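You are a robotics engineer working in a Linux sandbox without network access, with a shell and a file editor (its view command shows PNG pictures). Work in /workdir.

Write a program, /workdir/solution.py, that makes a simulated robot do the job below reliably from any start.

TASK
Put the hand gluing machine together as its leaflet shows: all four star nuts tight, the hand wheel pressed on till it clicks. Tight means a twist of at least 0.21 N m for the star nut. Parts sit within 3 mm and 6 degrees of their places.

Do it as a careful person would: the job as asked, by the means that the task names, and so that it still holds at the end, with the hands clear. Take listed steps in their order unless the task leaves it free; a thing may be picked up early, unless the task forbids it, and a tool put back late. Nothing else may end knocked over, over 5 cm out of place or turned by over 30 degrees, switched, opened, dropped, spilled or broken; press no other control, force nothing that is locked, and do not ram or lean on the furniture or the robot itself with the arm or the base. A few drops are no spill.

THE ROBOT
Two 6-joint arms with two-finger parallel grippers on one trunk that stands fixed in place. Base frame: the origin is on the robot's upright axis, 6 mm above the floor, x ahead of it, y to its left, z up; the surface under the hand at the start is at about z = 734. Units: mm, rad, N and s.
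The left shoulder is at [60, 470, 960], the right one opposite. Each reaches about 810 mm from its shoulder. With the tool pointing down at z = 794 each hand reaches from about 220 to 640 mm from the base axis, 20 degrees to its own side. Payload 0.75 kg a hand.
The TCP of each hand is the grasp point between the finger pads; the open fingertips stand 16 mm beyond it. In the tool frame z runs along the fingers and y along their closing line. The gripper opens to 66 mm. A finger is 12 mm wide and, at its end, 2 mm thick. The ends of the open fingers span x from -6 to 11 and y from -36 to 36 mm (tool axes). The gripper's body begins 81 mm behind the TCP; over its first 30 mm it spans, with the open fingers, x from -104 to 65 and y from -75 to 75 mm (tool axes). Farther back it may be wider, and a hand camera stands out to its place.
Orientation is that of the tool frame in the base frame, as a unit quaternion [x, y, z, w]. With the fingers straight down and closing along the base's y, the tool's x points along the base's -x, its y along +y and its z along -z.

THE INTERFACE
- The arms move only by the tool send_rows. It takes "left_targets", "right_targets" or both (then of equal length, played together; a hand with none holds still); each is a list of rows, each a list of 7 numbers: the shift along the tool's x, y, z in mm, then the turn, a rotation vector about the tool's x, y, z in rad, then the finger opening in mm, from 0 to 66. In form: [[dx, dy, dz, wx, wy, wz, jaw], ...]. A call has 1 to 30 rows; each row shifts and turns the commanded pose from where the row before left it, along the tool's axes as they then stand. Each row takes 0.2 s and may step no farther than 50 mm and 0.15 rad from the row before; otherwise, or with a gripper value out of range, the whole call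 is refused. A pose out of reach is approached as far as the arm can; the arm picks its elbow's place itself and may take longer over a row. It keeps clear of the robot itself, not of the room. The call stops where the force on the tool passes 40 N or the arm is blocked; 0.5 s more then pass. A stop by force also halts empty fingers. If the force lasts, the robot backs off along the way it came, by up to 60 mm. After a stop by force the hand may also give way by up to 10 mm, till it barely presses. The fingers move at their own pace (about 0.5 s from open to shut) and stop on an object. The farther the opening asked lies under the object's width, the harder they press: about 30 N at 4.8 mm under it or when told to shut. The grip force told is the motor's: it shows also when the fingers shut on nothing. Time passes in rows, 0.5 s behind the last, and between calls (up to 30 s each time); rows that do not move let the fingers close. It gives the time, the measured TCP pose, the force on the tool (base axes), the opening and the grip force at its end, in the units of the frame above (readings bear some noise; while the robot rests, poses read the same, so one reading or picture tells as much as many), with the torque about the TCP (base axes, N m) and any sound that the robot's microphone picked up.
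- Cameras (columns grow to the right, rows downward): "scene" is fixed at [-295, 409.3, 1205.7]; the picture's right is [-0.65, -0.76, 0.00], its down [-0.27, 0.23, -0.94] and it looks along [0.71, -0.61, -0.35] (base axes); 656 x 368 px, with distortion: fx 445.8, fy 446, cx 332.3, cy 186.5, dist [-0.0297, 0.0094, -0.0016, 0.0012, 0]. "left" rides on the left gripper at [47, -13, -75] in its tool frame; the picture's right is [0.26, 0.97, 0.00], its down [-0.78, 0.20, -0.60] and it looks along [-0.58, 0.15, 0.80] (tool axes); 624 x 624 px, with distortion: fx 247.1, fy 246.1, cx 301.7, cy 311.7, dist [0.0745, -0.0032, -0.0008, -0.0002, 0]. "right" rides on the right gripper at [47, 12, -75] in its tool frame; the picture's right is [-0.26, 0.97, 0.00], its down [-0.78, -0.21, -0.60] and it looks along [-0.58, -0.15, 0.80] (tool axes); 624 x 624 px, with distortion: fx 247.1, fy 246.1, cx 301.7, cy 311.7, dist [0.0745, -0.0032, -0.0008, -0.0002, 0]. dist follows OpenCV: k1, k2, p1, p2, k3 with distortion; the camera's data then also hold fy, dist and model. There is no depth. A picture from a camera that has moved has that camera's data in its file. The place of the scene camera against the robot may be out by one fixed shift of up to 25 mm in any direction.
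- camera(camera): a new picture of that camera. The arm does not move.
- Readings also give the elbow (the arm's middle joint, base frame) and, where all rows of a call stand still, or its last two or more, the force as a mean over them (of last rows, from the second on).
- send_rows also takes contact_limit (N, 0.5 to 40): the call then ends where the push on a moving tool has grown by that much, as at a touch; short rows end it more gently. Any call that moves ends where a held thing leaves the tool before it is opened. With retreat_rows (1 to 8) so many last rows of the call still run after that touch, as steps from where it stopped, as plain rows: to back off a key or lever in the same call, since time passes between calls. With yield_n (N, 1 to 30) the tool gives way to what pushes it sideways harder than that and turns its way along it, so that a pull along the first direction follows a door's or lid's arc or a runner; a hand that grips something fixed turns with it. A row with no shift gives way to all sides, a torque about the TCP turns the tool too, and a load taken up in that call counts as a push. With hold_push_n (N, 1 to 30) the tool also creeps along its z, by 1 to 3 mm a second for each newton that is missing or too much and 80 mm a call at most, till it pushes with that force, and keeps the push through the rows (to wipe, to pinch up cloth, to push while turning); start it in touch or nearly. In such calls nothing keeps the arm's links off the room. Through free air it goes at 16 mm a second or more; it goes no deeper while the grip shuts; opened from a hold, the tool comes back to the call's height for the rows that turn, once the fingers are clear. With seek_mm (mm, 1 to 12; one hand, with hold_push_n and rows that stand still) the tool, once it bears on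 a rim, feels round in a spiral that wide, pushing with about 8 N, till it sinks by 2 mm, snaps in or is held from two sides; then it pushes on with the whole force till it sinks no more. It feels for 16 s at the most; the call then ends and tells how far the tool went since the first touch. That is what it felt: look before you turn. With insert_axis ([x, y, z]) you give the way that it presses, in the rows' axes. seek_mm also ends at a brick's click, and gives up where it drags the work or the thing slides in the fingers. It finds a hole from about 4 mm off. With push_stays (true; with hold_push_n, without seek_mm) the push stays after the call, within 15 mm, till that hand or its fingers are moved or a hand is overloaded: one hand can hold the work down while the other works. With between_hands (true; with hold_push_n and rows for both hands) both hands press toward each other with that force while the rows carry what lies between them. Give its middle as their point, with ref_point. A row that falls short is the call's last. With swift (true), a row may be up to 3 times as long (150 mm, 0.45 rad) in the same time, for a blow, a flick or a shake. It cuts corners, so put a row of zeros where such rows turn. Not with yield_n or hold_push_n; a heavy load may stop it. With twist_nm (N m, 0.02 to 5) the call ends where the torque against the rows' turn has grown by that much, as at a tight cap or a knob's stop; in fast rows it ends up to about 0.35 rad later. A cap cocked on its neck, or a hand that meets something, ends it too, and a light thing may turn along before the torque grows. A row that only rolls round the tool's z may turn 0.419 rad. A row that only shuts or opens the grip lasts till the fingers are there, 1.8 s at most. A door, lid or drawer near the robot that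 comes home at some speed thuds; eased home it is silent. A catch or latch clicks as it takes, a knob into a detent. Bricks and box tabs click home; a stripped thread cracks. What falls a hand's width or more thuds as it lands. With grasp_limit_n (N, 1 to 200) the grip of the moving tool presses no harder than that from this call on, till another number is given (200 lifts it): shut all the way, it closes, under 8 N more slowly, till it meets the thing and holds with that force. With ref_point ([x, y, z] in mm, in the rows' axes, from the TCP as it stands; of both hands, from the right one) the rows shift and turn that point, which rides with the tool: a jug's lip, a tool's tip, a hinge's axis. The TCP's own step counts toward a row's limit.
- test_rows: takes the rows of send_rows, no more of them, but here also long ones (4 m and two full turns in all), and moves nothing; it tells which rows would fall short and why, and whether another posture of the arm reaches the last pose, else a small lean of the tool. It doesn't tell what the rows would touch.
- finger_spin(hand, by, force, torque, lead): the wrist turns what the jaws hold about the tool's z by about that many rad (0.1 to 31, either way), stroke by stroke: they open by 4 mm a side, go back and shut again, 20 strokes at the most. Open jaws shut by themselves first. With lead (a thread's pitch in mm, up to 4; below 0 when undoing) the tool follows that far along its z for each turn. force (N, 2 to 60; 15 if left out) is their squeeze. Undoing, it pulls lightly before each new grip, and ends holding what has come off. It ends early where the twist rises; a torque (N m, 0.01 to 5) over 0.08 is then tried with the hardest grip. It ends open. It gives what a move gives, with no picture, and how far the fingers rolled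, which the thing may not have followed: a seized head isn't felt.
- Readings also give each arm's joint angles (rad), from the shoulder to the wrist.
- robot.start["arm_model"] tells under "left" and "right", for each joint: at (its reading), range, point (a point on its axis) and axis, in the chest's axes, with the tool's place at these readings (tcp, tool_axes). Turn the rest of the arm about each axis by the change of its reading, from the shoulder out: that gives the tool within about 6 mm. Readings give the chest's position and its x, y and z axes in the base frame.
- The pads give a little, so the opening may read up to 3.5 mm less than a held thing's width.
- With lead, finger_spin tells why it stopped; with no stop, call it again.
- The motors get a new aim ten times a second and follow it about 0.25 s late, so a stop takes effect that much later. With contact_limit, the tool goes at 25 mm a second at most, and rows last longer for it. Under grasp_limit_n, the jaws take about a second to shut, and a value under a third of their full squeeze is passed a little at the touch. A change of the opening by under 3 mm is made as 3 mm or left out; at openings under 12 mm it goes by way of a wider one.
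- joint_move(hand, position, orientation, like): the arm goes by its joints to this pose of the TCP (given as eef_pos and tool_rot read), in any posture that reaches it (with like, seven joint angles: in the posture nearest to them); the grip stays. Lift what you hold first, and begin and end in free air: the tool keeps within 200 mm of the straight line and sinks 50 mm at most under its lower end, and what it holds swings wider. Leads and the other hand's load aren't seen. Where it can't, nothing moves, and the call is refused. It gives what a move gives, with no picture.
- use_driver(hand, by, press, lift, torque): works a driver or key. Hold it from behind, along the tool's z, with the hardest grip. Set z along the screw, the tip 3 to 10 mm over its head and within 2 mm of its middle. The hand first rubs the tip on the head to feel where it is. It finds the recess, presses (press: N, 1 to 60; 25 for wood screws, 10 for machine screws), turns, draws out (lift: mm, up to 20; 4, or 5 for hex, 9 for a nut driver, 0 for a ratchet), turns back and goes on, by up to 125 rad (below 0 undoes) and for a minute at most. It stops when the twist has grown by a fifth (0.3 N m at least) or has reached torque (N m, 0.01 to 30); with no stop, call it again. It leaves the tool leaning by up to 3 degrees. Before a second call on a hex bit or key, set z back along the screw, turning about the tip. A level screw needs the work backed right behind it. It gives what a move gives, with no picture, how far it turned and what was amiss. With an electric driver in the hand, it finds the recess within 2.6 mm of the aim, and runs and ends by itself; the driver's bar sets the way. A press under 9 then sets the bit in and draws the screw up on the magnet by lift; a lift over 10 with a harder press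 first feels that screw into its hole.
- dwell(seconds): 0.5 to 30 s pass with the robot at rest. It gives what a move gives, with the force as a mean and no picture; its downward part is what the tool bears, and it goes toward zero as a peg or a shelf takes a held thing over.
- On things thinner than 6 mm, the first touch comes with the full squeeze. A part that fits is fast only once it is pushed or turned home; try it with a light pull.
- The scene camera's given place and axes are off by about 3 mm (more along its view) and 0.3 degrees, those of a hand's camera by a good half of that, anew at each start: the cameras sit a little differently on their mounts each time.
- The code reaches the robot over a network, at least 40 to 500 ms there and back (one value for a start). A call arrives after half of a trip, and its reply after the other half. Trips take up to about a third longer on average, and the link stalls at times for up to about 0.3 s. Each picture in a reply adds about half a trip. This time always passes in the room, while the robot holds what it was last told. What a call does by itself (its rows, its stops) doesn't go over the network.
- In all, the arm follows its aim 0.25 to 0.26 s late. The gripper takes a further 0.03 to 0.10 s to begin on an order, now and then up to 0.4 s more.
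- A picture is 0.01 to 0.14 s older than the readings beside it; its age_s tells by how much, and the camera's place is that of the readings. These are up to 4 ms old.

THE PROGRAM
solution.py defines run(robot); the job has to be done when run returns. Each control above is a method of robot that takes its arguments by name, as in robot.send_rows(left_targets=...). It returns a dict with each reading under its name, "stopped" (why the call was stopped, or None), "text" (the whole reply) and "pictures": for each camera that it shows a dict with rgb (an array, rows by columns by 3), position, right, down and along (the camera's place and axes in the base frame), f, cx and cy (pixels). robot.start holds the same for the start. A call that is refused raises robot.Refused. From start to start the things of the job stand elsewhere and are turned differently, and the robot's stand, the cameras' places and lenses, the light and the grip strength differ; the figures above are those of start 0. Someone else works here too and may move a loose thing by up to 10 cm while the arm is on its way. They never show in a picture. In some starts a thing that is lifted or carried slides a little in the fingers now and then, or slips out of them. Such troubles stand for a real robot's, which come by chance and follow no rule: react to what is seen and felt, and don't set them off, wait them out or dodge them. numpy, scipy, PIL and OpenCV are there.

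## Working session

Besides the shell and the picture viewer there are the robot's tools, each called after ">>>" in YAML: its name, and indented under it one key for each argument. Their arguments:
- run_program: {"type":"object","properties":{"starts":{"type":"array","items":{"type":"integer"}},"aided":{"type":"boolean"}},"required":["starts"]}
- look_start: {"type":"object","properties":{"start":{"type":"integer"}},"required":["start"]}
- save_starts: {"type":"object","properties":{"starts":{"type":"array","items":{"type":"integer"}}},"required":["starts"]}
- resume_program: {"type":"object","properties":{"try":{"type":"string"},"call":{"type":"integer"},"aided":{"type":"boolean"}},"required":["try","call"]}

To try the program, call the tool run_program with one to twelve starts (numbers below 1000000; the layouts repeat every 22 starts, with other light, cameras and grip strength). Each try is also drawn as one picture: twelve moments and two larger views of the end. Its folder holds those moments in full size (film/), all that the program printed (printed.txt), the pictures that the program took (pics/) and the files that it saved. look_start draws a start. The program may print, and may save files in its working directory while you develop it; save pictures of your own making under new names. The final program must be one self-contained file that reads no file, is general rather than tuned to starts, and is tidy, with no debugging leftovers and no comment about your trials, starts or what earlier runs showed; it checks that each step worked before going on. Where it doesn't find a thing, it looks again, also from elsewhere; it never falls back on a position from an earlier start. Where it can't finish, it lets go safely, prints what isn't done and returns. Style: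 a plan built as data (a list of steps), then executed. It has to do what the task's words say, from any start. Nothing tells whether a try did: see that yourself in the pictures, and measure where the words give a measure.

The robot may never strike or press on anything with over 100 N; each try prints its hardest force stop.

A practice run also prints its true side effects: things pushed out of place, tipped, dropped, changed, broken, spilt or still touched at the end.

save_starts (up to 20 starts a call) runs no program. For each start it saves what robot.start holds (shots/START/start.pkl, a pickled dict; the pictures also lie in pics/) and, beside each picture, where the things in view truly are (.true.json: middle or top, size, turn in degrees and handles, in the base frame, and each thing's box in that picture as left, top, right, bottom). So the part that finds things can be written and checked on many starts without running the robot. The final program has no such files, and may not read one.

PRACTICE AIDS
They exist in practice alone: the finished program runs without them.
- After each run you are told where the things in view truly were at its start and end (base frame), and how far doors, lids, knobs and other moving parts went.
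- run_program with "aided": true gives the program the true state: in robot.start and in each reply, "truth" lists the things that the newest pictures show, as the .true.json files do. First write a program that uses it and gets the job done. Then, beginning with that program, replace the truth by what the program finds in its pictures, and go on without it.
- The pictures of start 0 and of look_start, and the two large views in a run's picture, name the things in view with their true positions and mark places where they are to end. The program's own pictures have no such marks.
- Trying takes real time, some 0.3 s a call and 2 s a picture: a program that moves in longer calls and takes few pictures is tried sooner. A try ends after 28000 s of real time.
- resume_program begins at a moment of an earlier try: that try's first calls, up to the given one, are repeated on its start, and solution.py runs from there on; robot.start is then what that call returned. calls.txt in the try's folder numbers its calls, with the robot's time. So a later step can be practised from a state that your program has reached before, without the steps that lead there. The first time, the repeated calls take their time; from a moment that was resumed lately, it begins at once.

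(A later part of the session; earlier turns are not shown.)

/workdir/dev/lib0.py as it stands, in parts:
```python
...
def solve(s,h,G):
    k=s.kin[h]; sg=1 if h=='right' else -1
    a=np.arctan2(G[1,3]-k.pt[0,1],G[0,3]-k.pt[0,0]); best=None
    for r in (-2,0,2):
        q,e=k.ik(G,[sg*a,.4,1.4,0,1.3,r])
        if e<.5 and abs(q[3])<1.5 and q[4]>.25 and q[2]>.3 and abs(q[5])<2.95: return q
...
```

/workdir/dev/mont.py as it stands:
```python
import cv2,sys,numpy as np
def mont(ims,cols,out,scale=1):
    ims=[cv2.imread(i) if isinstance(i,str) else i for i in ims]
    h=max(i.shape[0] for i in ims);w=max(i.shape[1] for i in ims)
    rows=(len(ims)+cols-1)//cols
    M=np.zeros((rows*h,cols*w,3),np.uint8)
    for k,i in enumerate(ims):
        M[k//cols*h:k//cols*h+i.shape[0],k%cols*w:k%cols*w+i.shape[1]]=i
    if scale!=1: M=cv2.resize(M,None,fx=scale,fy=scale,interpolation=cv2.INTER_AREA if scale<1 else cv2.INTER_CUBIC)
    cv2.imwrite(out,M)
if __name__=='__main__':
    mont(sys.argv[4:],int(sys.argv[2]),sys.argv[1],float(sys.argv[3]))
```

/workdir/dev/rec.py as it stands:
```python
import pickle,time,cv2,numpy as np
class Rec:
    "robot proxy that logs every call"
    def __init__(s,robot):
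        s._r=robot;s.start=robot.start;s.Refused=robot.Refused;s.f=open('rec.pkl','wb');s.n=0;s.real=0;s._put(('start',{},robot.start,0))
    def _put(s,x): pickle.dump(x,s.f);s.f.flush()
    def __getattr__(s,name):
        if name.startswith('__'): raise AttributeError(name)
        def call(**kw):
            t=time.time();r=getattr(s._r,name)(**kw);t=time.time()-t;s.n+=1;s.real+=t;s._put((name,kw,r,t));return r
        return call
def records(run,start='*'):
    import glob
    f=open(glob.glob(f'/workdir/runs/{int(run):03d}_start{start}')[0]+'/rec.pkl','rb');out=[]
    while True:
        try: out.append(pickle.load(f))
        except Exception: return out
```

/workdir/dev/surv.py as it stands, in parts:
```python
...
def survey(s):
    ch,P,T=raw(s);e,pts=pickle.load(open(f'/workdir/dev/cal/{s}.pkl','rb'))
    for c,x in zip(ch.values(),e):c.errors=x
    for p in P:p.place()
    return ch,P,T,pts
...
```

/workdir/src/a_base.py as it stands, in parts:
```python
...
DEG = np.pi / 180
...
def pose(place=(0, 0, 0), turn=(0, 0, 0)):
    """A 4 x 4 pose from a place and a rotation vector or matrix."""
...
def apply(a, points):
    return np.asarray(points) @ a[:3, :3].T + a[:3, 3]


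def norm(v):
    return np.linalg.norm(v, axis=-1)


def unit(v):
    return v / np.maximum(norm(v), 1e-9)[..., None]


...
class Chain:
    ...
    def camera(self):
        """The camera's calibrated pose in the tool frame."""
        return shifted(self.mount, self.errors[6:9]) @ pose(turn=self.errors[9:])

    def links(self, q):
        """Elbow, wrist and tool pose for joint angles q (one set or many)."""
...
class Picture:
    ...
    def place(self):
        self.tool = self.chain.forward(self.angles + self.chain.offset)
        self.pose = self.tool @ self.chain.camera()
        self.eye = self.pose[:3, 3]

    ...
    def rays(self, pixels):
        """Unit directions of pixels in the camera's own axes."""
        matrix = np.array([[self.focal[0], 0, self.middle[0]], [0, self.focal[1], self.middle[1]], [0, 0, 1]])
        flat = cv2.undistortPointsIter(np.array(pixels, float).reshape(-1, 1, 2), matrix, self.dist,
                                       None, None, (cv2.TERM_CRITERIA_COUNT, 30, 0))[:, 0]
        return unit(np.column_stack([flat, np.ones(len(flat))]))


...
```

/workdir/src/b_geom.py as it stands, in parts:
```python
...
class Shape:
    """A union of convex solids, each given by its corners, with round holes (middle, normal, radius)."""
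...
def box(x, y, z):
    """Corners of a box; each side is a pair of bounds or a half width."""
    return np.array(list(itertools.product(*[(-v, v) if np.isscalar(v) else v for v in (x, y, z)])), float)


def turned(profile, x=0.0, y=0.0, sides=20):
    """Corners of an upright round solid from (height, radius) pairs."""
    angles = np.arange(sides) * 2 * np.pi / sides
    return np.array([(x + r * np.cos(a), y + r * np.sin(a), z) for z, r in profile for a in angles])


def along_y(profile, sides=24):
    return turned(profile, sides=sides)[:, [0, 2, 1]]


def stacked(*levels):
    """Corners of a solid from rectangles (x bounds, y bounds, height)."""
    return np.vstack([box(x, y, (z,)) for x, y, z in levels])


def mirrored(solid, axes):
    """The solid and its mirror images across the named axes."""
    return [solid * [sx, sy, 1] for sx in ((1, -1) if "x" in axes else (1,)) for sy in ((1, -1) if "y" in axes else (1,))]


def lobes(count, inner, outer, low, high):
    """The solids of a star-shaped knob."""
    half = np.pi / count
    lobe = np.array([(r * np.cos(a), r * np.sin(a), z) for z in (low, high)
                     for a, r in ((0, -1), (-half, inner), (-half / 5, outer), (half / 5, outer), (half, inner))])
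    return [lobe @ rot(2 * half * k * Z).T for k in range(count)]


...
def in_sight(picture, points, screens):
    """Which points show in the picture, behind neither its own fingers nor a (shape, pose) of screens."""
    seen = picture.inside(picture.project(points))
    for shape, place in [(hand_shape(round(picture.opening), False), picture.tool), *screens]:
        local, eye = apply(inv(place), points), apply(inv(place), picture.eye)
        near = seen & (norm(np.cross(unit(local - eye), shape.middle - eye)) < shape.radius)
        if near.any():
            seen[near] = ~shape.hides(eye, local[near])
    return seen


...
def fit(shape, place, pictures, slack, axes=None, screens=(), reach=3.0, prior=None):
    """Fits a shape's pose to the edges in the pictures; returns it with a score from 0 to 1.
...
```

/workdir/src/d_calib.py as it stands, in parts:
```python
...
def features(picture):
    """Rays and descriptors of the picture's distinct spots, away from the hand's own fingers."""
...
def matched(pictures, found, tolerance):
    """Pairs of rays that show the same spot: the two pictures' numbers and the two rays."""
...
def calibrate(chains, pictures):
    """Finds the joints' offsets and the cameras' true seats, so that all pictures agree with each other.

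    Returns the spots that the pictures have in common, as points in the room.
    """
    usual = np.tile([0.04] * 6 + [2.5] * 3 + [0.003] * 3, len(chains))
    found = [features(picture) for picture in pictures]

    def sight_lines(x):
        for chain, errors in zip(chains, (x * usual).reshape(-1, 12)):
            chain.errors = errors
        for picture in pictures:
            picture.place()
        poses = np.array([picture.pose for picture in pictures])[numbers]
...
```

View /tmp/m.png

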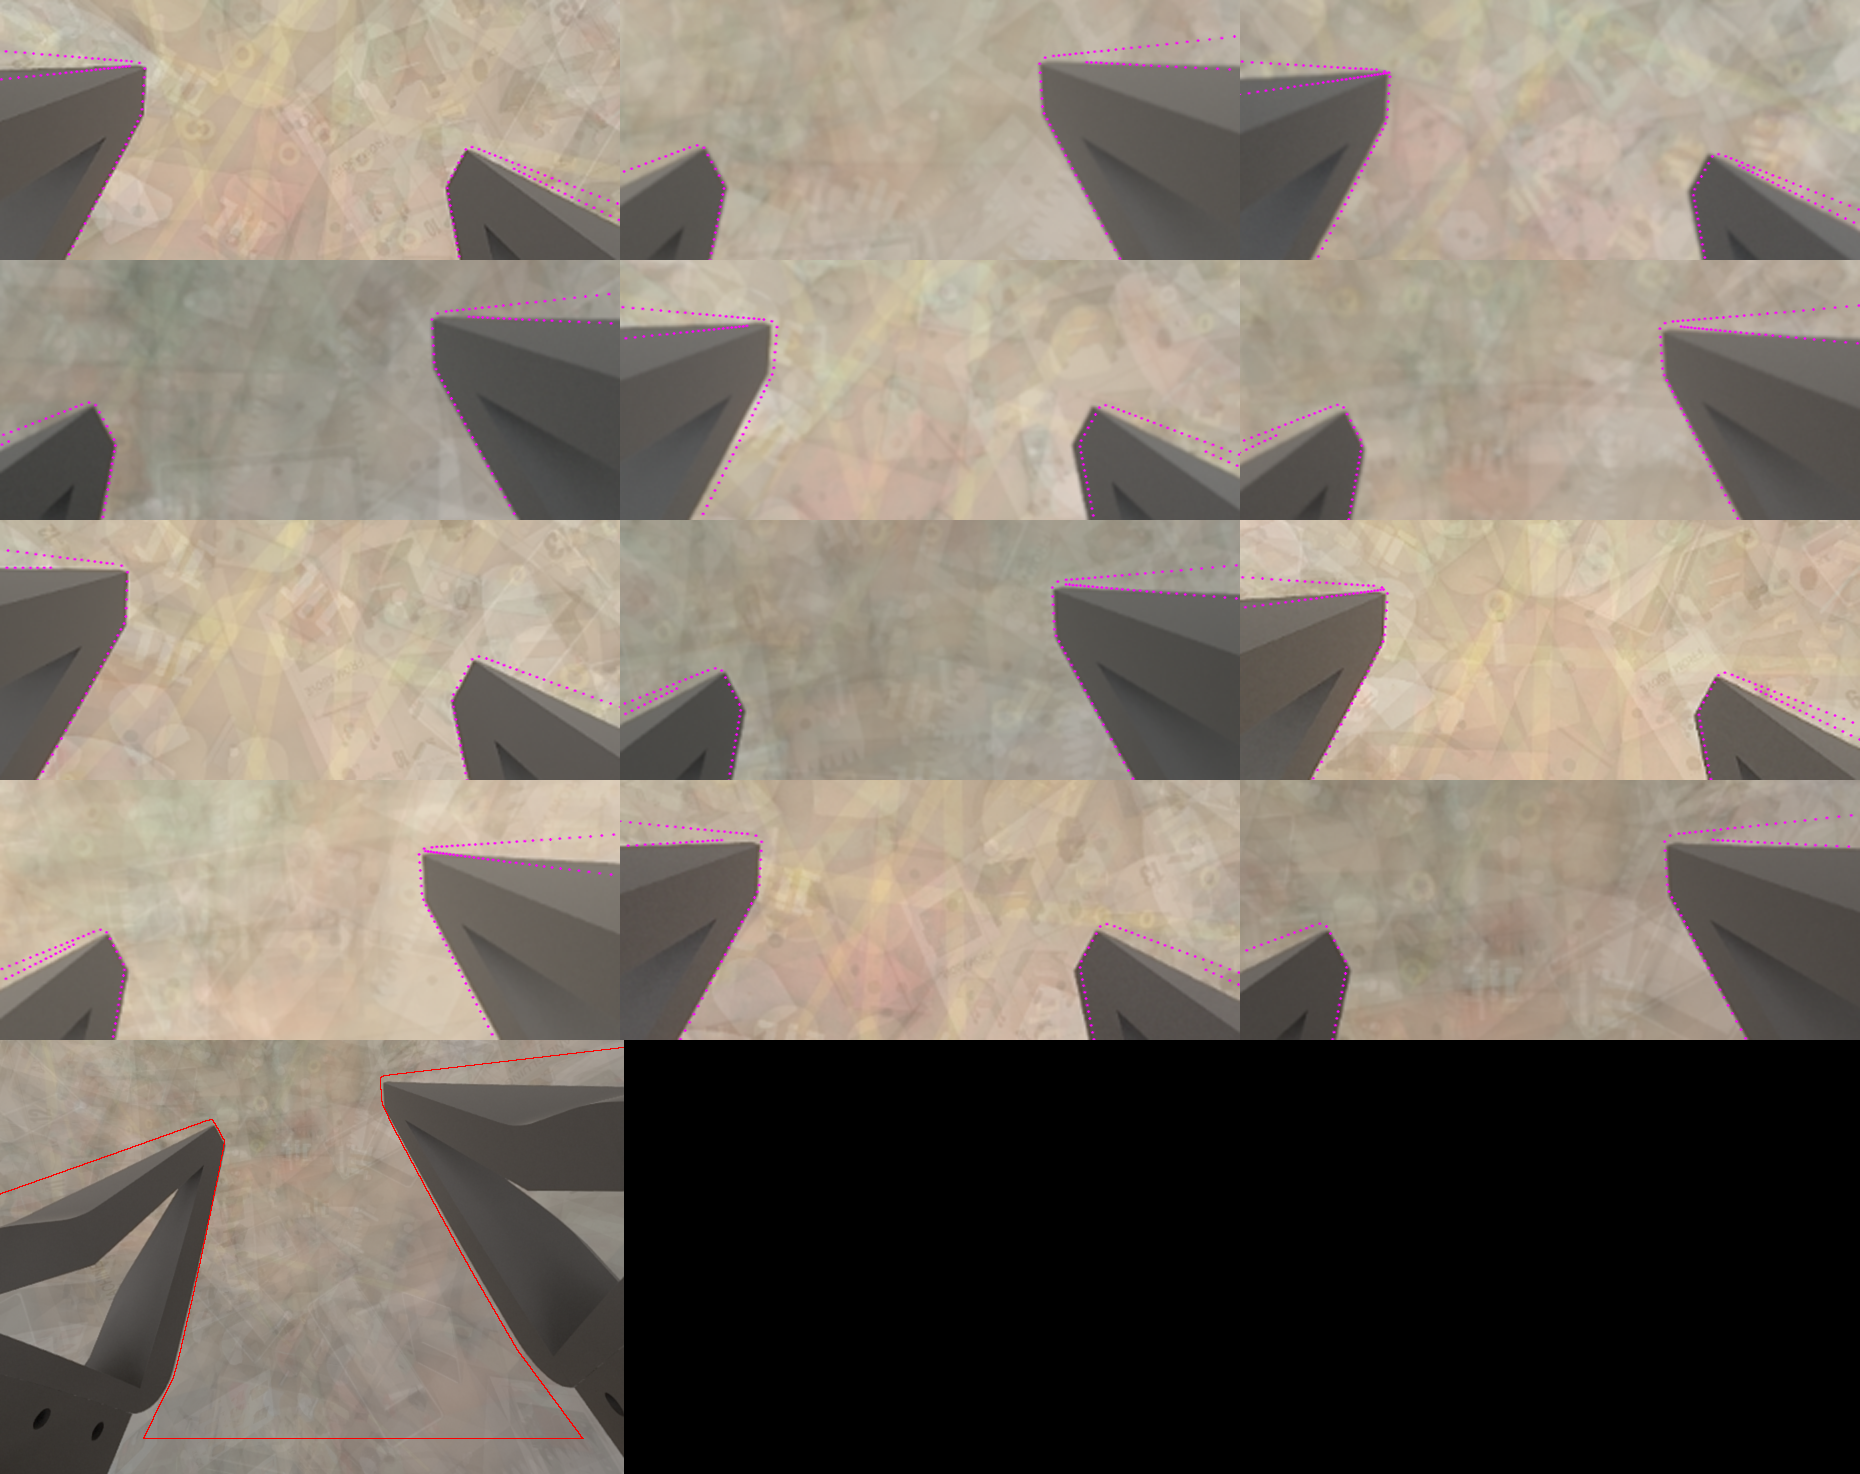

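```bash
cd /workdir; sed -i 's/usual = np.tile(\[0.04\] \* 6 + /usual = np.tile([0.015] * 3 + [0.045] * 3 + /' src/d_calib.py; sed -i 's/hand_shape(round(picture.opening), False)/hand_shape(round(picture.opening - 2.5), False)/' src/b_geom.py
cat > src/e_models.py <<'E'
from d_calib import *
# ---------------------------------------------------------------- the machine and its parts
# In each model x runs from the machine's front to its back, y along the rollers and z up.

def frame_shape():
    def pin(x, y):
        return turned([(71, 3.9), (81, 3.9), (84, 2.5)], x, y, 12)

    post = stacked(((13.5, 50.1), (77.05, 90.85), 9.6), ((13.5, 40.6), (77.05, 90.85), 138.1),
                   ((17.2, 40.6), (78.95, 88.95), 142.2))
    fourfold = [post, turned([(141, 3.7), (165.3, 3.7), (166.3, 2.9)], 29, 84, 12), box((30.6, 36.7), (50.2, 62), (9, 19))]
    twofold = [box(14, (77.05, 90.85), (9, 25.8)), box((-67.5, -40.6), (38.4, 51.4), (9, 72.1)), pin(-54, 45),
               box((40.5, 67.6), (21.6, 34.4), (9, 72.1)), pin(54, 28)]
    return Shape([box(79, 109, (0, 10.6))] + [s for solid in fourfold for s in mirrored(solid, "xy")]
                 + [s for solid in twofold for s in mirrored(solid, "y")], step=3.0)


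def block_shape():
    def horn(x, y):
        return stacked(((3.5, x), y, 28.3), ((6.4, x), y, 31.4), ((6.4, x), y, 38.2), ((7.9, x), y, 41))

    flange = (7.65, 11.4)
    return Shape([box(12.9, 8.1, (0.5, 28.4))] + mirrored(box(17.7, flange, (0.5, 28.4)), "y")
                 + mirrored(horn(17.7, flange), "xy") + mirrored(horn(12.9, 8.1), "x"))


def roller_solids(end):
    return [along_y([(-63.7, 20), (63.7, 20)]), along_y([(-72, 4.9), (-69.3, 8), (69.3, 8), (72, 4.9)]),
            along_y([(-end, 3.9), (1.5 - end, 4.9), (97.8, 4.9)])]


def comb_shape():
    teeth = [np.vstack([box((-34,), (y - 1.3, y + 1.3), (0, 3.8)), box((-23.1,), (y - 4, y + 4), (0, 3.8))])
             for y in np.arange(-60, 61, 8)]
    return Shape([box((-23.2, 23), 64, (0, 3.8)), box((8.5, 19.6), 15.6, (1, 17.7))] + teeth,
                 [(np.array([0, y, 3.8]), Z, 4.3) for y in (-28, 28)])


SHAPES = {
    "frame": frame_shape(),
    "block": block_shape(),
    "trough": Shape([box(29, 69, (0, 2))] + mirrored(box((28, 29.6), 69.4, (0, 35.7)), "x")
                    + mirrored(box(29.6, (67.8, 69.4), (0, 35.7)), "y")),
    "steel roller": Shape(roller_solids(123.7) + [along_y([(-97, 4.9), (-99.7, 8), (-102.8, 8)])]),
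    "rubber roller": Shape(roller_solids(97.8)),
    "pad": Shape([box(12.9, 8.1, (0, 17.6)), turned([(17, 4.1), (24, 4.1), (27, 2.6)], sides=12)]
                 + mirrored(box(17.7, (7.65, 11.4), (0, 17.6)), "y")),
    "spring": Shape([turned([(0, 8.8), (15.7, 8.8)])], [(15.7 * Z, Z, 4.5)]),
    "bar": Shape([np.vstack([box(42.9, 7, (0, 9.6)), box(38.9, 11, (0, 9.6))])],
                 [(np.array([x, 0, 9.6]), Z, 4.6) for x in (-29, 29)]),
    "nut": Shape(lobes(7, 13, 14.9, 6.4, 18) + [turned([(0, 8.4), (7, 8.4)])], [(18 * Z, Z, 4.15)]),
    "comb": comb_shape(),
    "plate": Shape([box((-23, 34), 63.9, (0, 4.1))] + mirrored(box((-23, 22), (59.4, 63.9), (4, 17.7)), "y"),
                   [(np.array([0, y, 4.1]), Z, 4.3) for y in (-45, 45)]),
    "wheel": Shape([s[:, [0, 2, 1]] for s in lobes(12, 23.8, 27.7, -7, 7)] + [along_y([(0, 12), (15, 12)])],
                   [(-7 * Y, -Y, 5.4), (15 * Y, Y, 5.4)]),
}
E
cat > dev/gt.py <<'E'
# fit every truth-listed part from its true place -> reference poses and colour samples
from surv import *
from e_models import *
NM={'small glue trough':('trough',0),'steel glue roller':('steel roller',27),'rubber top roller':('rubber roller',27),'bearing block':('block',0),'pressure pad':('pad',0),'rubber spring':('spring',0),'bridge bar':('bar',0),'star nut':('nut',0),'stripper comb':('comb',12),'feed plate':('plate',12)}
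if __name__=='__main__':
  for s in eval(sys.argv[1]):
    ch,P,T,pts=survey(s);zt=np.mean([t['centre'][2]-t['size'][2]/2 for t in T if NM[t['name']][1]==0]);out=[]
    for t in T:
        k,z=NM[t['name']];sh=SHAPES[k];c=np.array(t['centre']);best=(None,-1)
        Q=sorted([p for p in P if in_sight(p,c[None],[])[0]],key=lambda p:norm(p.eye-c))[:8]
        for yaw in ([0,180] if k=='steel roller' else [0] if k in('rubber roller','nut') else [90,270] if k in('comb','plate') else [90]):
            G=pose([c[0],c[1],zt+z],(t['yaw']+yaw)*DEG*Z)@pose(-sh.middle*[1,1,0]);sl=np.array([10,10,5,.003,.003,.2])
            G,sc=fit(sh,G,Q,sl,reach=7);G,sc=fit(sh,G,Q,sl,reach=2)
            if sc>best[1]:best=(G,sc,yaw)
        out.append((k,best[0],best[1],c,best[2],apply(best[0],sh.middle*[1,1,0])-[c[0],c[1],zt+z]))
    pickle.dump(out,open(f'cal/gt{s}.pkl','wb'))
    g=[o for o in out if o[2]>.45];C=np.array([o[3] for o in g]);D=np.array([o[5] for o in g]);A=np.c_[np.ones(len(g)),(C[:,:2]-[450,-150])/1e3];x=np.linalg.lstsq(A,D)[0]
    print(s,'shift',x[0],'dx',x[1],'dy',x[2],'res',(D-A@x).std(0),' '.join(f'{o[0][:2]}{o[2]*100:.0f}' for o in sorted(out,key=lambda o:o[0])),[o[4] for o in sorted(out,key=lambda o:o[0]) if o[0] in('steel roller','comb','plate')])
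E
cd dev; export OMP_NUM_THREADS=1; (python3 surv.py "range(0,22,2)" >/dev/null; python3 gt.py "range(0,22,2)") & (python3 surv.py "range(1,22,2)" >/dev/null; python3 gt.py "range(1,22,2)"); wait
```

```text
1 shift [ 3.9  1.  -2.4] dx [-2.5  3.9 -4.7] dy [-2.5 -1.7 -2.2] res [0.3 0.2 0.5] ba84 ba79 bl60 bl62 bl70 bl58 co69 nu79 pa68 pa71 pl71 ru65 sp68 sp85 st57 tr63 [270, 90, 0]
3 shift [ 3.3  5.1 -2.5] dx [ 2.9  1.  -6.1] dy [-2.5  3.  -4.4] res [0.4 0.4 0.5] ba82 ba78 bl53 bl55 bl60 bl54 co69 nu61 pa57 pa65 pl69 ru69 sp74 sp75 st55 tr59 [270, 90, 0]
5 shift [ 3.1 -0.4 -2.1] dx [ 2.9  2.2 -1.7] dy [-1.8  1.8  0.9] res [0.2 0.3 0.6] ba84 ba88 bl53 bl66 bl71 bl58 co66 nu80 pa55 pa67 pl76 ru63 sp85 sp84 st57 tr63 [270, 90, 0]
7 shift [ 3.2 -3.3 -0.9] dx [  4.1 -12.7   0.5] dy [12.3  3.2  0.8] res [0.4 0.3 0.7] ba69 ba77 bl62 bl66 bl65 bl52 co75 nu77 pa68 pa52 pl67 ru60 sp81 sp75 st58 tr60 [270, 90, 0]
9 shift [-5.3 -3.6  3.4] dx [ 0.3 -6.3  3.6] dy [ 0.7 -4.2 -0.4] res [1.4 0.5 0.3] ba86 ba86 bl53 bl66 bl64 bl64 co53 nu71 pa63 pa69 pl67 ru71 sp78 sp81 st62 tr64 [270, 90, 0]
11 shift [ 2.3 -3.2 -1.2] dx [ 0.8 -3.2 -0.7] dy [3.3 2.7 2.9] res [0.3 0.3 0.6] ba88 ba87 bl59 bl61 bl71 bl60 co75 nu85 nu86 pa70 pa72 pl73 ru66 sp87 sp78 st68 tr68 [270, 90, 0]
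13 shift [ 0.9  4.7 -4.7] dx [-0.8  9.2 -5.3] dy [-10.8  -1.6   4.7] res [0.6 0.4 0.9] ba85 ba80 bl58 bl57 bl65 bl56 co53 nu22 pa66 pa52 pl71 ru51 sp73 sp81 st54 tr61 [270, 90, 0]
15 shift [-0.1 -0.5  1.7] dx [ 1.2 -0.9  5.5] dy [ 1.8 -0.  -1.6] res [0.3 0.4 0.7] ba88 ba88 bl66 bl66 bl73 bl66 co73 nu85 pa70 pa68 pl76 ru67 sp85 sp86 st64 tr62 [270, 90, 0]
17 shift [2.9 4.3 1.9] dx [ 2.6 11.4  4.9] dy [-10.5   2.   -0. ] res [0.4 0.4 0.4] ba88 ba83 bl65 bl58 bl63 bl69 co80 nu81 nu82 pa74 pa62 pl70 ru68 sp82 sp85 st65 tr65 [270, 90, 0]
19 shift [-0.4  2.1 -2.8] dx [-2.1  3.1 -5.1] dy [-1.  -1.2 -2.4] res [0.5 0.4 0.6] ba88 ba88 bl66 bl64 bl66 bl63 co73 nu84 nu88 pa64 pa66 pl76 ru68 sp77 sp84 st58 tr63 [270, 90, 0]
21 shift [ 3.5 -4.7  3.4] dx [-6.7  6.7  7.6] dy [6.8 5.4 1.8] res [1.6 2.5 0.7] ba53 ba50 bl53 bl54 bl60 bl48 co62 nu68 pa57 pa59 pl61 ru67 sp26 sp26 st56 tr63 [270, 90, 0]
0 shift [1.4 2.1 1. ] dx [4.4 4.2 4.7] dy [-2.8  2.9 -0.3] res [0.3 0.4 0.8] ba88 ba84 bl69 bl57 bl65 bl53 co62 nu77 pa67 pa57 pl77 ru62 sp85 sp85 st60 tr66 [270, 90, 0]
2 shift [2.6 2.  1.7] dx [1.8 6.4 1.1] dy [-6.2  0.8 -0.4] res [0.3 0.4 0.4] ba87 ba87 bl63 bl65 bl60 bl69 co71 nu60 pa73 pa65 pl70 ru74 sp78 sp84 st65 tr65 [270, 90, 0]
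4 shift [ 2.8 -0.1  2. ] dx [0.7 3.8 5.8] dy [-1.3  1.1  2.5] res [0.3 0.3 0.4] ba88 ba85 bl62 bl56 bl66 bl63 co72 nu83 pa51 pa73 pl76 ru67 sp81 sp68 st61 tr65 [270, 90, 0]
6 shift [ 2.9 -5.5 -2. ] dx [-3.9 -3.1  1.1] dy [10.8  5.  -0.4] res [1.3 1.9 0.7] ba53 ba58 bl70 bl63 bl70 bl60 co73 nu87 pa59 pa71 pl75 ru63 sp90 sp91 st63 tr66 [270, 90, 0]
8 shift [ 1.8  0.6 -2.5] dx [ 0.4 -1.9  1.2] dy [ 0.   0.9 -0.2] res [0.5 0.3 0.9] ba84 ba80 bl58 bl54 bl58 bl54 co68 nu75 pa50 pa55 pl69 ru62 sp65 sp65 st57 tr55 [270, 90, 0]
10 shift [-2.6 -6.5 -0.7] dx [ -0.2 -13.7  -1.1] dy [8.8 1.2 0.9] res [1.6 0.4 0.5] ba87 ba82 bl65 bl63 bl63 bl67 co48 nu82 pa71 pa65 pl72 ru68 sp86 sp84 st28 tr68 [270, 90, 0]
12 shift [ 0.8  1.6 -1.4] dx [-1.6  6.5 -2.6] dy [-4.9 -2.3 -0.2] res [0.4 0.4 0.7] ba81 ba84 bl58 bl64 bl62 bl60 co74 nu66 nu78 nu75 pa63 pa61 pl70 ru63 sp78 sp60 st67 tr61 [270, 90, 0]
14 shift [ 3.6 -4.5  4.2] dx [-4.1 -9.9  8. ] dy [ 6.3 -0.6 -0.2] res [2.5 0.8 0.5] ba34 ba51 bl36 bl40 bl63 bl62 co70 nu72 pa67 pa64 pl68 ru73 sp66 sp30 st67 tr68 [270, 90, 0]
16 shift [-3.  -2.3  0.4] dx [ 3.5 -7.7 -3.3] dy [ 9.8  2.3 -1.4] res [0.4 0.4 0.5] ba85 ba83 bl66 bl63 bl66 bl62 co69 nu73 pa69 pa63 pl70 ru65 sp75 sp81 st63 tr68 [270, 90, 0]
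18 shift [4.5 2.1 1.3] dx [ 0.2 11.2  5.1] dy [-7.1  0.5 -0.8] res [0.3 0.4 0.6] ba75 ba82 bl62 bl60 bl58 bl54 co37 nu64 nu76 pa66 pa60 pl76 ru59 sp74 sp84 st45 tr58 [270, 90, 0]
20 shift [ 5.6 -1.6 -1.2] dx [-1.2 -8.2  2.5] dy [ 9.4 -0.6 -3.1] res [0.4 0.4 0.5] ba79 ba86 bl62 bl64 bl73 bl69 co74 nu73 pa74 pa69 pl74 ru67 sp78 sp87 st60 tr61 [270, 90, 0]
```

```bash
cd /workdir/dev; cat > t2.py <<'E'
from surv import *
def weight(c,q):
    d=np.vstack([q,q+1e-4*np.eye(6)]);e,w,t=c.links(d)
    U=0.8*e[:,2]+0.45*w[:,2]+0.95*(t@[-8,0,-110,1])[:,2]
    return (U[1:]-U[0])*1e4*9.81e-3
for s in eval(sys.argv[1]):
    ch,P,T,pts=survey(s);C=list(ch.values());numbers,rays=matched(P,[features(p) for p in P],.015)
    for p in P:p.q0=p.angles;p.tau=weight(p.chain,p.angles)
    _, pair, counts = np.unique(numbers, axis=0, return_inverse=True, return_counts=True)
    e0=np.concatenate([c.errors for c in C]);o=''
    for mode in range(4):
        usual=np.r_[np.tile([.015]*3+[.045]*3+[2.5]*3+[.003]*3,2),np.array([3]*3+[.005]*3)*(mode==1)+1e-9,np.array([.002,.003,.02]*2)*(mode==2)+1e-12,np.array([.005]*2)*(mode==3)+1e-12]
        def misses(x):
            x=x*usual;C[0].errors=x[:12];C[1].errors=x[12:24];B=pose(C[0].shoulder+x[24:27],x[27:30])@pose(-C[0].shoulder)
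            for p in P:k=x[30:33] if p.chain is C[0] else x[33:36];p.angles=p.q0-p.tau*[0,k[0],k[1],k[2],k[2],0];p.place()
            f=np.array([[1,1,1+x[36+(p.chain is C[1])]] for p in P])[numbers]
            poses=np.array([B@p.pose if p.chain is C[0] else p.pose for p in P])[numbers];a,b=np.einsum("nkij,nkj->kni", poses[..., :3, :3], unit(rays*f));base=poses[:,1,:3,3]-poses[:,0,:3,3]
            return 250*(np.cross(base,a)*b).sum(1)/np.hypot(norm(np.cross(base,a)),norm(np.cross(base,b)))
        x=np.r_[e0,np.zeros(14)]/usual
        for it in range(8):
            miss=misses(x);sl=np.column_stack([misses(x+1e-3*e)-miss for e in np.eye(len(x))])*1e3;w=1/(1+counts[pair]/80);tr=w/(1+miss**2)**2*4
            x=x-np.linalg.solve((sl.T*tr)@sl+np.eye(len(x)),sl.T@(tr*miss)+x)
        o+=' | %.0f '%(4*w@(miss**2/(1+miss**2)))+str([np.zeros(0),(x*usual)[24:30]*[1,1,1,1e3,1e3,1e3],(x*usual)[30:36]*1e3,(x*usual)[36:]*1e3][mode])
    print(s,o)
E
export OMP_NUM_THREADS=1; python3 t2.py "[9,13,14,3]" & python3 t2.py "[2,20,21,16]"; wait
```

```text
9  | 1754 [] | 1640 [ 0.2  3.4  2.2 -0.4 -2.3  1.1] | 1661 [ 0.4  0.5 -1.7  0.4  1.4  0.8] | 1746 [-2.8 -1.6]
13  | 1443 [] | 1294 [ 0.8  1.6 -1.3 -2.  11.   1.4] | 1401 [-0.2 -0.5 -0.   0.1  0.6 -4. ] | 1437 [-2.7  1. ]
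14  | 1468 [] | 1403 [-0.7  2.7 -1.1 -0.5 -3.4 -0.5] | 1427 [ 0.2 -1.5 -2.9  0.3  0.1 -0.1] | 1467 [ 0.2 -1. ]
3  | 1832 [] | 1576 [-1.4 -2.1 -5.   8.6  6.1 -2.5] | 1619 [-0.5 -0.3  3.9  0.  -1.2 -4.5] | 1705 [14.7  1.7]
2  | 1446 [] | 1365 [ 0.3 -2.1  3.4  1.4 -3.3 -0.7] | 1387 [ 0.1 -1.  -2.4 -0.3  0.4  2.1] | 1444 [-0.4  1.1]
20  | 1643 [] | 1511 [-0.4  4.  -1.9 -7.   7.5  1.1] | 1575 [ 0.3 -1.1 -3.3  0.3 -1.4 -5.4] | 1642 [ 1.6 -0.4]
21  | 1641 [] | 1424 [ 0.4  2.7  1.   2.6 -8.5  1.9] | 1564 [ 0.1 -0.5 -4.6  0.3  0.4  1.9] | 1637 [0.9 1.7]
16  | 1359 [] | 1271 [-1.3 -3.6  2.6  5.4 -3.8 -2.9] | 1338 [-0.1  0.1 -2.2 -0.2  0.5  1. ] | 1347 [3.8 1.7]
```

```bash
cd /workdir/dev; cat > t2.py <<'E'
from surv import *
def weight(c,q):
    d=np.vstack([q,q+1e-4*np.eye(6)]);e,w,t=c.links(d)
    U=0.8*e[:,2]+0.45*w[:,2]+0.95*(t@[-8,0,-110,1])[:,2]
    return (U[1:]-U[0])*1e4*9.81e-3
def fk(c,q,L,A):
    q=q[...,None];sw=rot(c.sign*q[:,0]*Z)@rot(A[0]*X);up=sw@rot((q[:,1]+c.crank)*Y);el=c.shoulder+(c.upper+L[0])*up[...,2]+L[2]*sw[...,1]+L[3]*sw[...,0]
    ax=up@rot([A[1],0,A[2]])@rot((q[:,2]-c.crank)*Y);wr=el+(c.fore+L[1])*ax[...,2]
    ax=ax@rot(c.sign*q[:,3]*Z)@rot(A[3]*X)@rot(q[:,4]*Y)@rot(A[4]*X)@rot(c.sign*q[:,5]*Z)
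    T=np.tile(np.eye(4),(len(q),1,1));T[:,:3,:3]=ax;T[:,:3,3]=wr+c.hand*ax[...,2];return T
G=dict(comp=[.002,.003,.02]*2,lash=[.005]*4,link=[2]*8,axis=[.005]*10,foc=[.005]*6)
for s in eval(sys.argv[1]):
    ch,P,T,pts=survey(s);C=list(ch.values());numbers,rays=matched(P,[features(p) for p in P],.015)
    Q=[np.array([p.angles for p in P if p.chain is c]) for c in C];TA=[np.array([weight(c,q) for q in qq]) for c,qq in zip(C,Q)]
    _, pair, counts = np.unique(numbers, axis=0, return_inverse=True, return_counts=True)
    e0=np.r_[np.concatenate([c.errors for c in C]),np.zeros(6)];o=''
    for mode in [None]+list(G):
        usual=np.r_[np.tile([.015]*3+[.045]*3+[2.5]*3+[.003]*3,2),[3]*3+[.005]*3,G.get(mode,[])]
        def misses(x):
            x=x*usual;g={k:(x[30:] if k==mode else np.zeros(len(v))).reshape(2,-1) for k,v in G.items()};C[0].errors=x[:12];C[1].errors=x[12:24];B=[pose(C[0].shoulder+x[24:27],x[27:30])@pose(-C[0].shoulder),np.eye(4)]
            poses=np.concatenate([B[i]@fk(c,Q[i]+c.offset-TA[i]*np.r_[0,g['comp'][i],g['comp'][i][2],0]-np.tanh(TA[i]/.03)*np.r_[0,0,0,g['lash'][i],0],g['link'][i],g['axis'][i])@c.camera() for i,c in enumerate(C)])[numbers]
            f=g['foc'][(numbers>=len(Q[0]))*1]
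            a,b=np.einsum("nkij,nkj->kni", poses[..., :3, :3], unit(rays+f*rays[...,2:]));base=poses[:,1,:3,3]-poses[:,0,:3,3]
            return 250*(np.cross(base,a)*b).sum(1)/np.hypot(norm(np.cross(base,a)),norm(np.cross(base,b)))
        x=np.r_[e0,np.zeros(len(usual)-30)]/usual
        for it in range(8 if mode else 16):
            miss=misses(x);sl=np.column_stack([misses(x+1e-3*e)-miss for e in np.eye(len(x))])*1e3;w=1/(1+counts[pair]/80);tr=w/(1+miss**2)**2*4
            x=x-np.linalg.solve((sl.T*tr)@sl+np.eye(len(x)),sl.T@(tr*miss)+x)
        cost=4*w@(miss**2/(1+miss**2))
        if not mode:e0=x*usual;c0=cost;o='%.0f'%cost+str(e0[24:]*[1,1,1,1e3,1e3,1e3])
        else:o+='\n   %s %.0f '%(mode,cost-c0)+str((x*usual)[30:]*(1 if mode=='link' else 1e3))
    print(s,o)
E
export OMP_NUM_THREADS=1; python3 t2.py "[9,13,14,3]" & python3 t2.py "[2,20,21,16]"; wait
```

```text
9 1640[ 0.2  3.4  2.2 -0.4 -2.3  1.2]
   comp -12 [ 0.1  0.5 -0.7  0.1  1.2 -0.2]
   lash -4 [-0.3 -0.1  0.4 -0. ]
   link -12 [-0.8 -1.8  0.3  1.6 -0.  -0.   0.6  0. ]
   axis -43 [-0.7  0.5  0.7 -0.   1.5 -1.  -0.5  1.1 -0.9 -1.2]
   foc -16 [ 2.2  0.2  0.1  1.4 -0.5 -0.5]
13 1294[ 0.8  1.6 -1.3 -2.  11.   1.4]
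   comp -10 [ 0.  -0.6 -2.2  0.   0.4 -2.2]
   lash -4 [ 0.1 -0.5 -0.   0. ]
   link -5 [-1.   0.  -0.3 -0.7  0.1  0.  -0.  -0.6]
   axis -8 [ 1.8  0.  -1.2  1.1 -0.2  1.  -0.6 -0.   0.2 -0. ]
   foc -35 [1.9 1.4 2.4 1.6 2.6 0.4]
14 1403[-0.7  2.7 -1.1 -0.5 -3.4 -0.5]
   comp -14 [-0.  -1.6 -1.9  0.1  0.1  0.3]
   lash -21 [ 0.  -1.2  0.1  0.1]
   link -8 [-0.1  0.8 -0.6 -2.3 -0.9 -0.4  0.1 -0.5]
   axis -19 [ 0.1  0.3 -1.7 -0.8  2.5 -0.6 -0.  -0.6  0.3 -0.1]
   foc -38 [ 4.1 -0.   3.9  2.   1.  -1.2]
3 1575[-1.4 -2.2 -5.1  8.7  5.8 -2.5]
   comp -44 [-0.2 -0.3 -5.  -0.1 -1.4 -4.5]
   lash -36 [-0.3 -1.2 -0.7 -0.8]
   link -39 [ 0.2  0.1 -1.2 -0.7  0.2  1.1  1.3 -0.5]
   axis -62 [ 0.6 -0.9 -1.  -1.   2.6 -1.1  0.4 -1.8  0.3 -1.7]
   foc -35 [2.8 0.5 5.9 1.  0.3 2.5]
2 1354[ 0.2 -2.6  1.8  1.9 -7.5 -0.7]
   comp -9 [ 0.1 -1.2 -0.3 -0.1 -0.   0.1]
   lash -10 [ 0.5 -0.1  0.3 -0. ]
   link -9 [ 0.6  0.8 -0.6 -1.5  0.5  0.7 -0.2 -0.2]
   axis -10 [ 0.6 -0.1 -1.  -0.7  0.   0.1 -0.4 -0.4 -0.4  0.1]
   foc -22 [2.6 0.6 1.8 1.5 0.5 0.7]
20 1511[-0.4  4.  -1.9 -7.   7.5  1.1]
   comp -31 [ 0.1 -0.7 -3.8 -0.  -1.4 -3.4]
   lash -19 [-0.1 -0.8 -0.2 -0.5]
   link -13 [-1.  -0.4 -0.3 -1.5 -0.8  0.3  0.3 -1.1]
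   axis -26 [-1.4  0.  -1.4 -1.   1.9  0.  -0.1 -1.4  0.4 -0.8]
   foc -32 [ 4.4 -0.8  3.5  0.9  1.1  0.4]
21 1424[ 0.4  2.7  0.9  2.6 -8.5  1.9]
   comp -14 [-0.3 -0.9 -3.7 -0.1  0.2 -0.2]
   lash -24 [-0.1 -1.5 -0.4 -0.1]
   link -22 [-0.9  0.2 -1.8 -1.3 -0.7 -0.4 -0.3  0.2]
   axis -32 [ 2.8 -0.6 -0.4 -2.3  3.6  0.9  0.2 -0.5  0.2  0. ]
   foc -24 [ 2.1 -1.2  4.2  1.4  1.4  1.2]
16 1271[-1.3 -3.6  2.6  5.4 -3.8 -2.9]
   comp -4 [ 0.1  0.3 -1.8  0.   0.4 -0.9]
   lash -5 [ 0.2 -0.2  0.3 -0.1]
   link -6 [ 0.9 -0.1 -0.9  0.7  0.5  0.7  0.3 -0.1]
   axis -21 [ 1.7  0.1 -0.7  1.   0.9  0.1 -0.6  0.2 -0.2 -1.1]
   foc -18 [0.8 0.6 2.9 1.8 1.  0.6]
```

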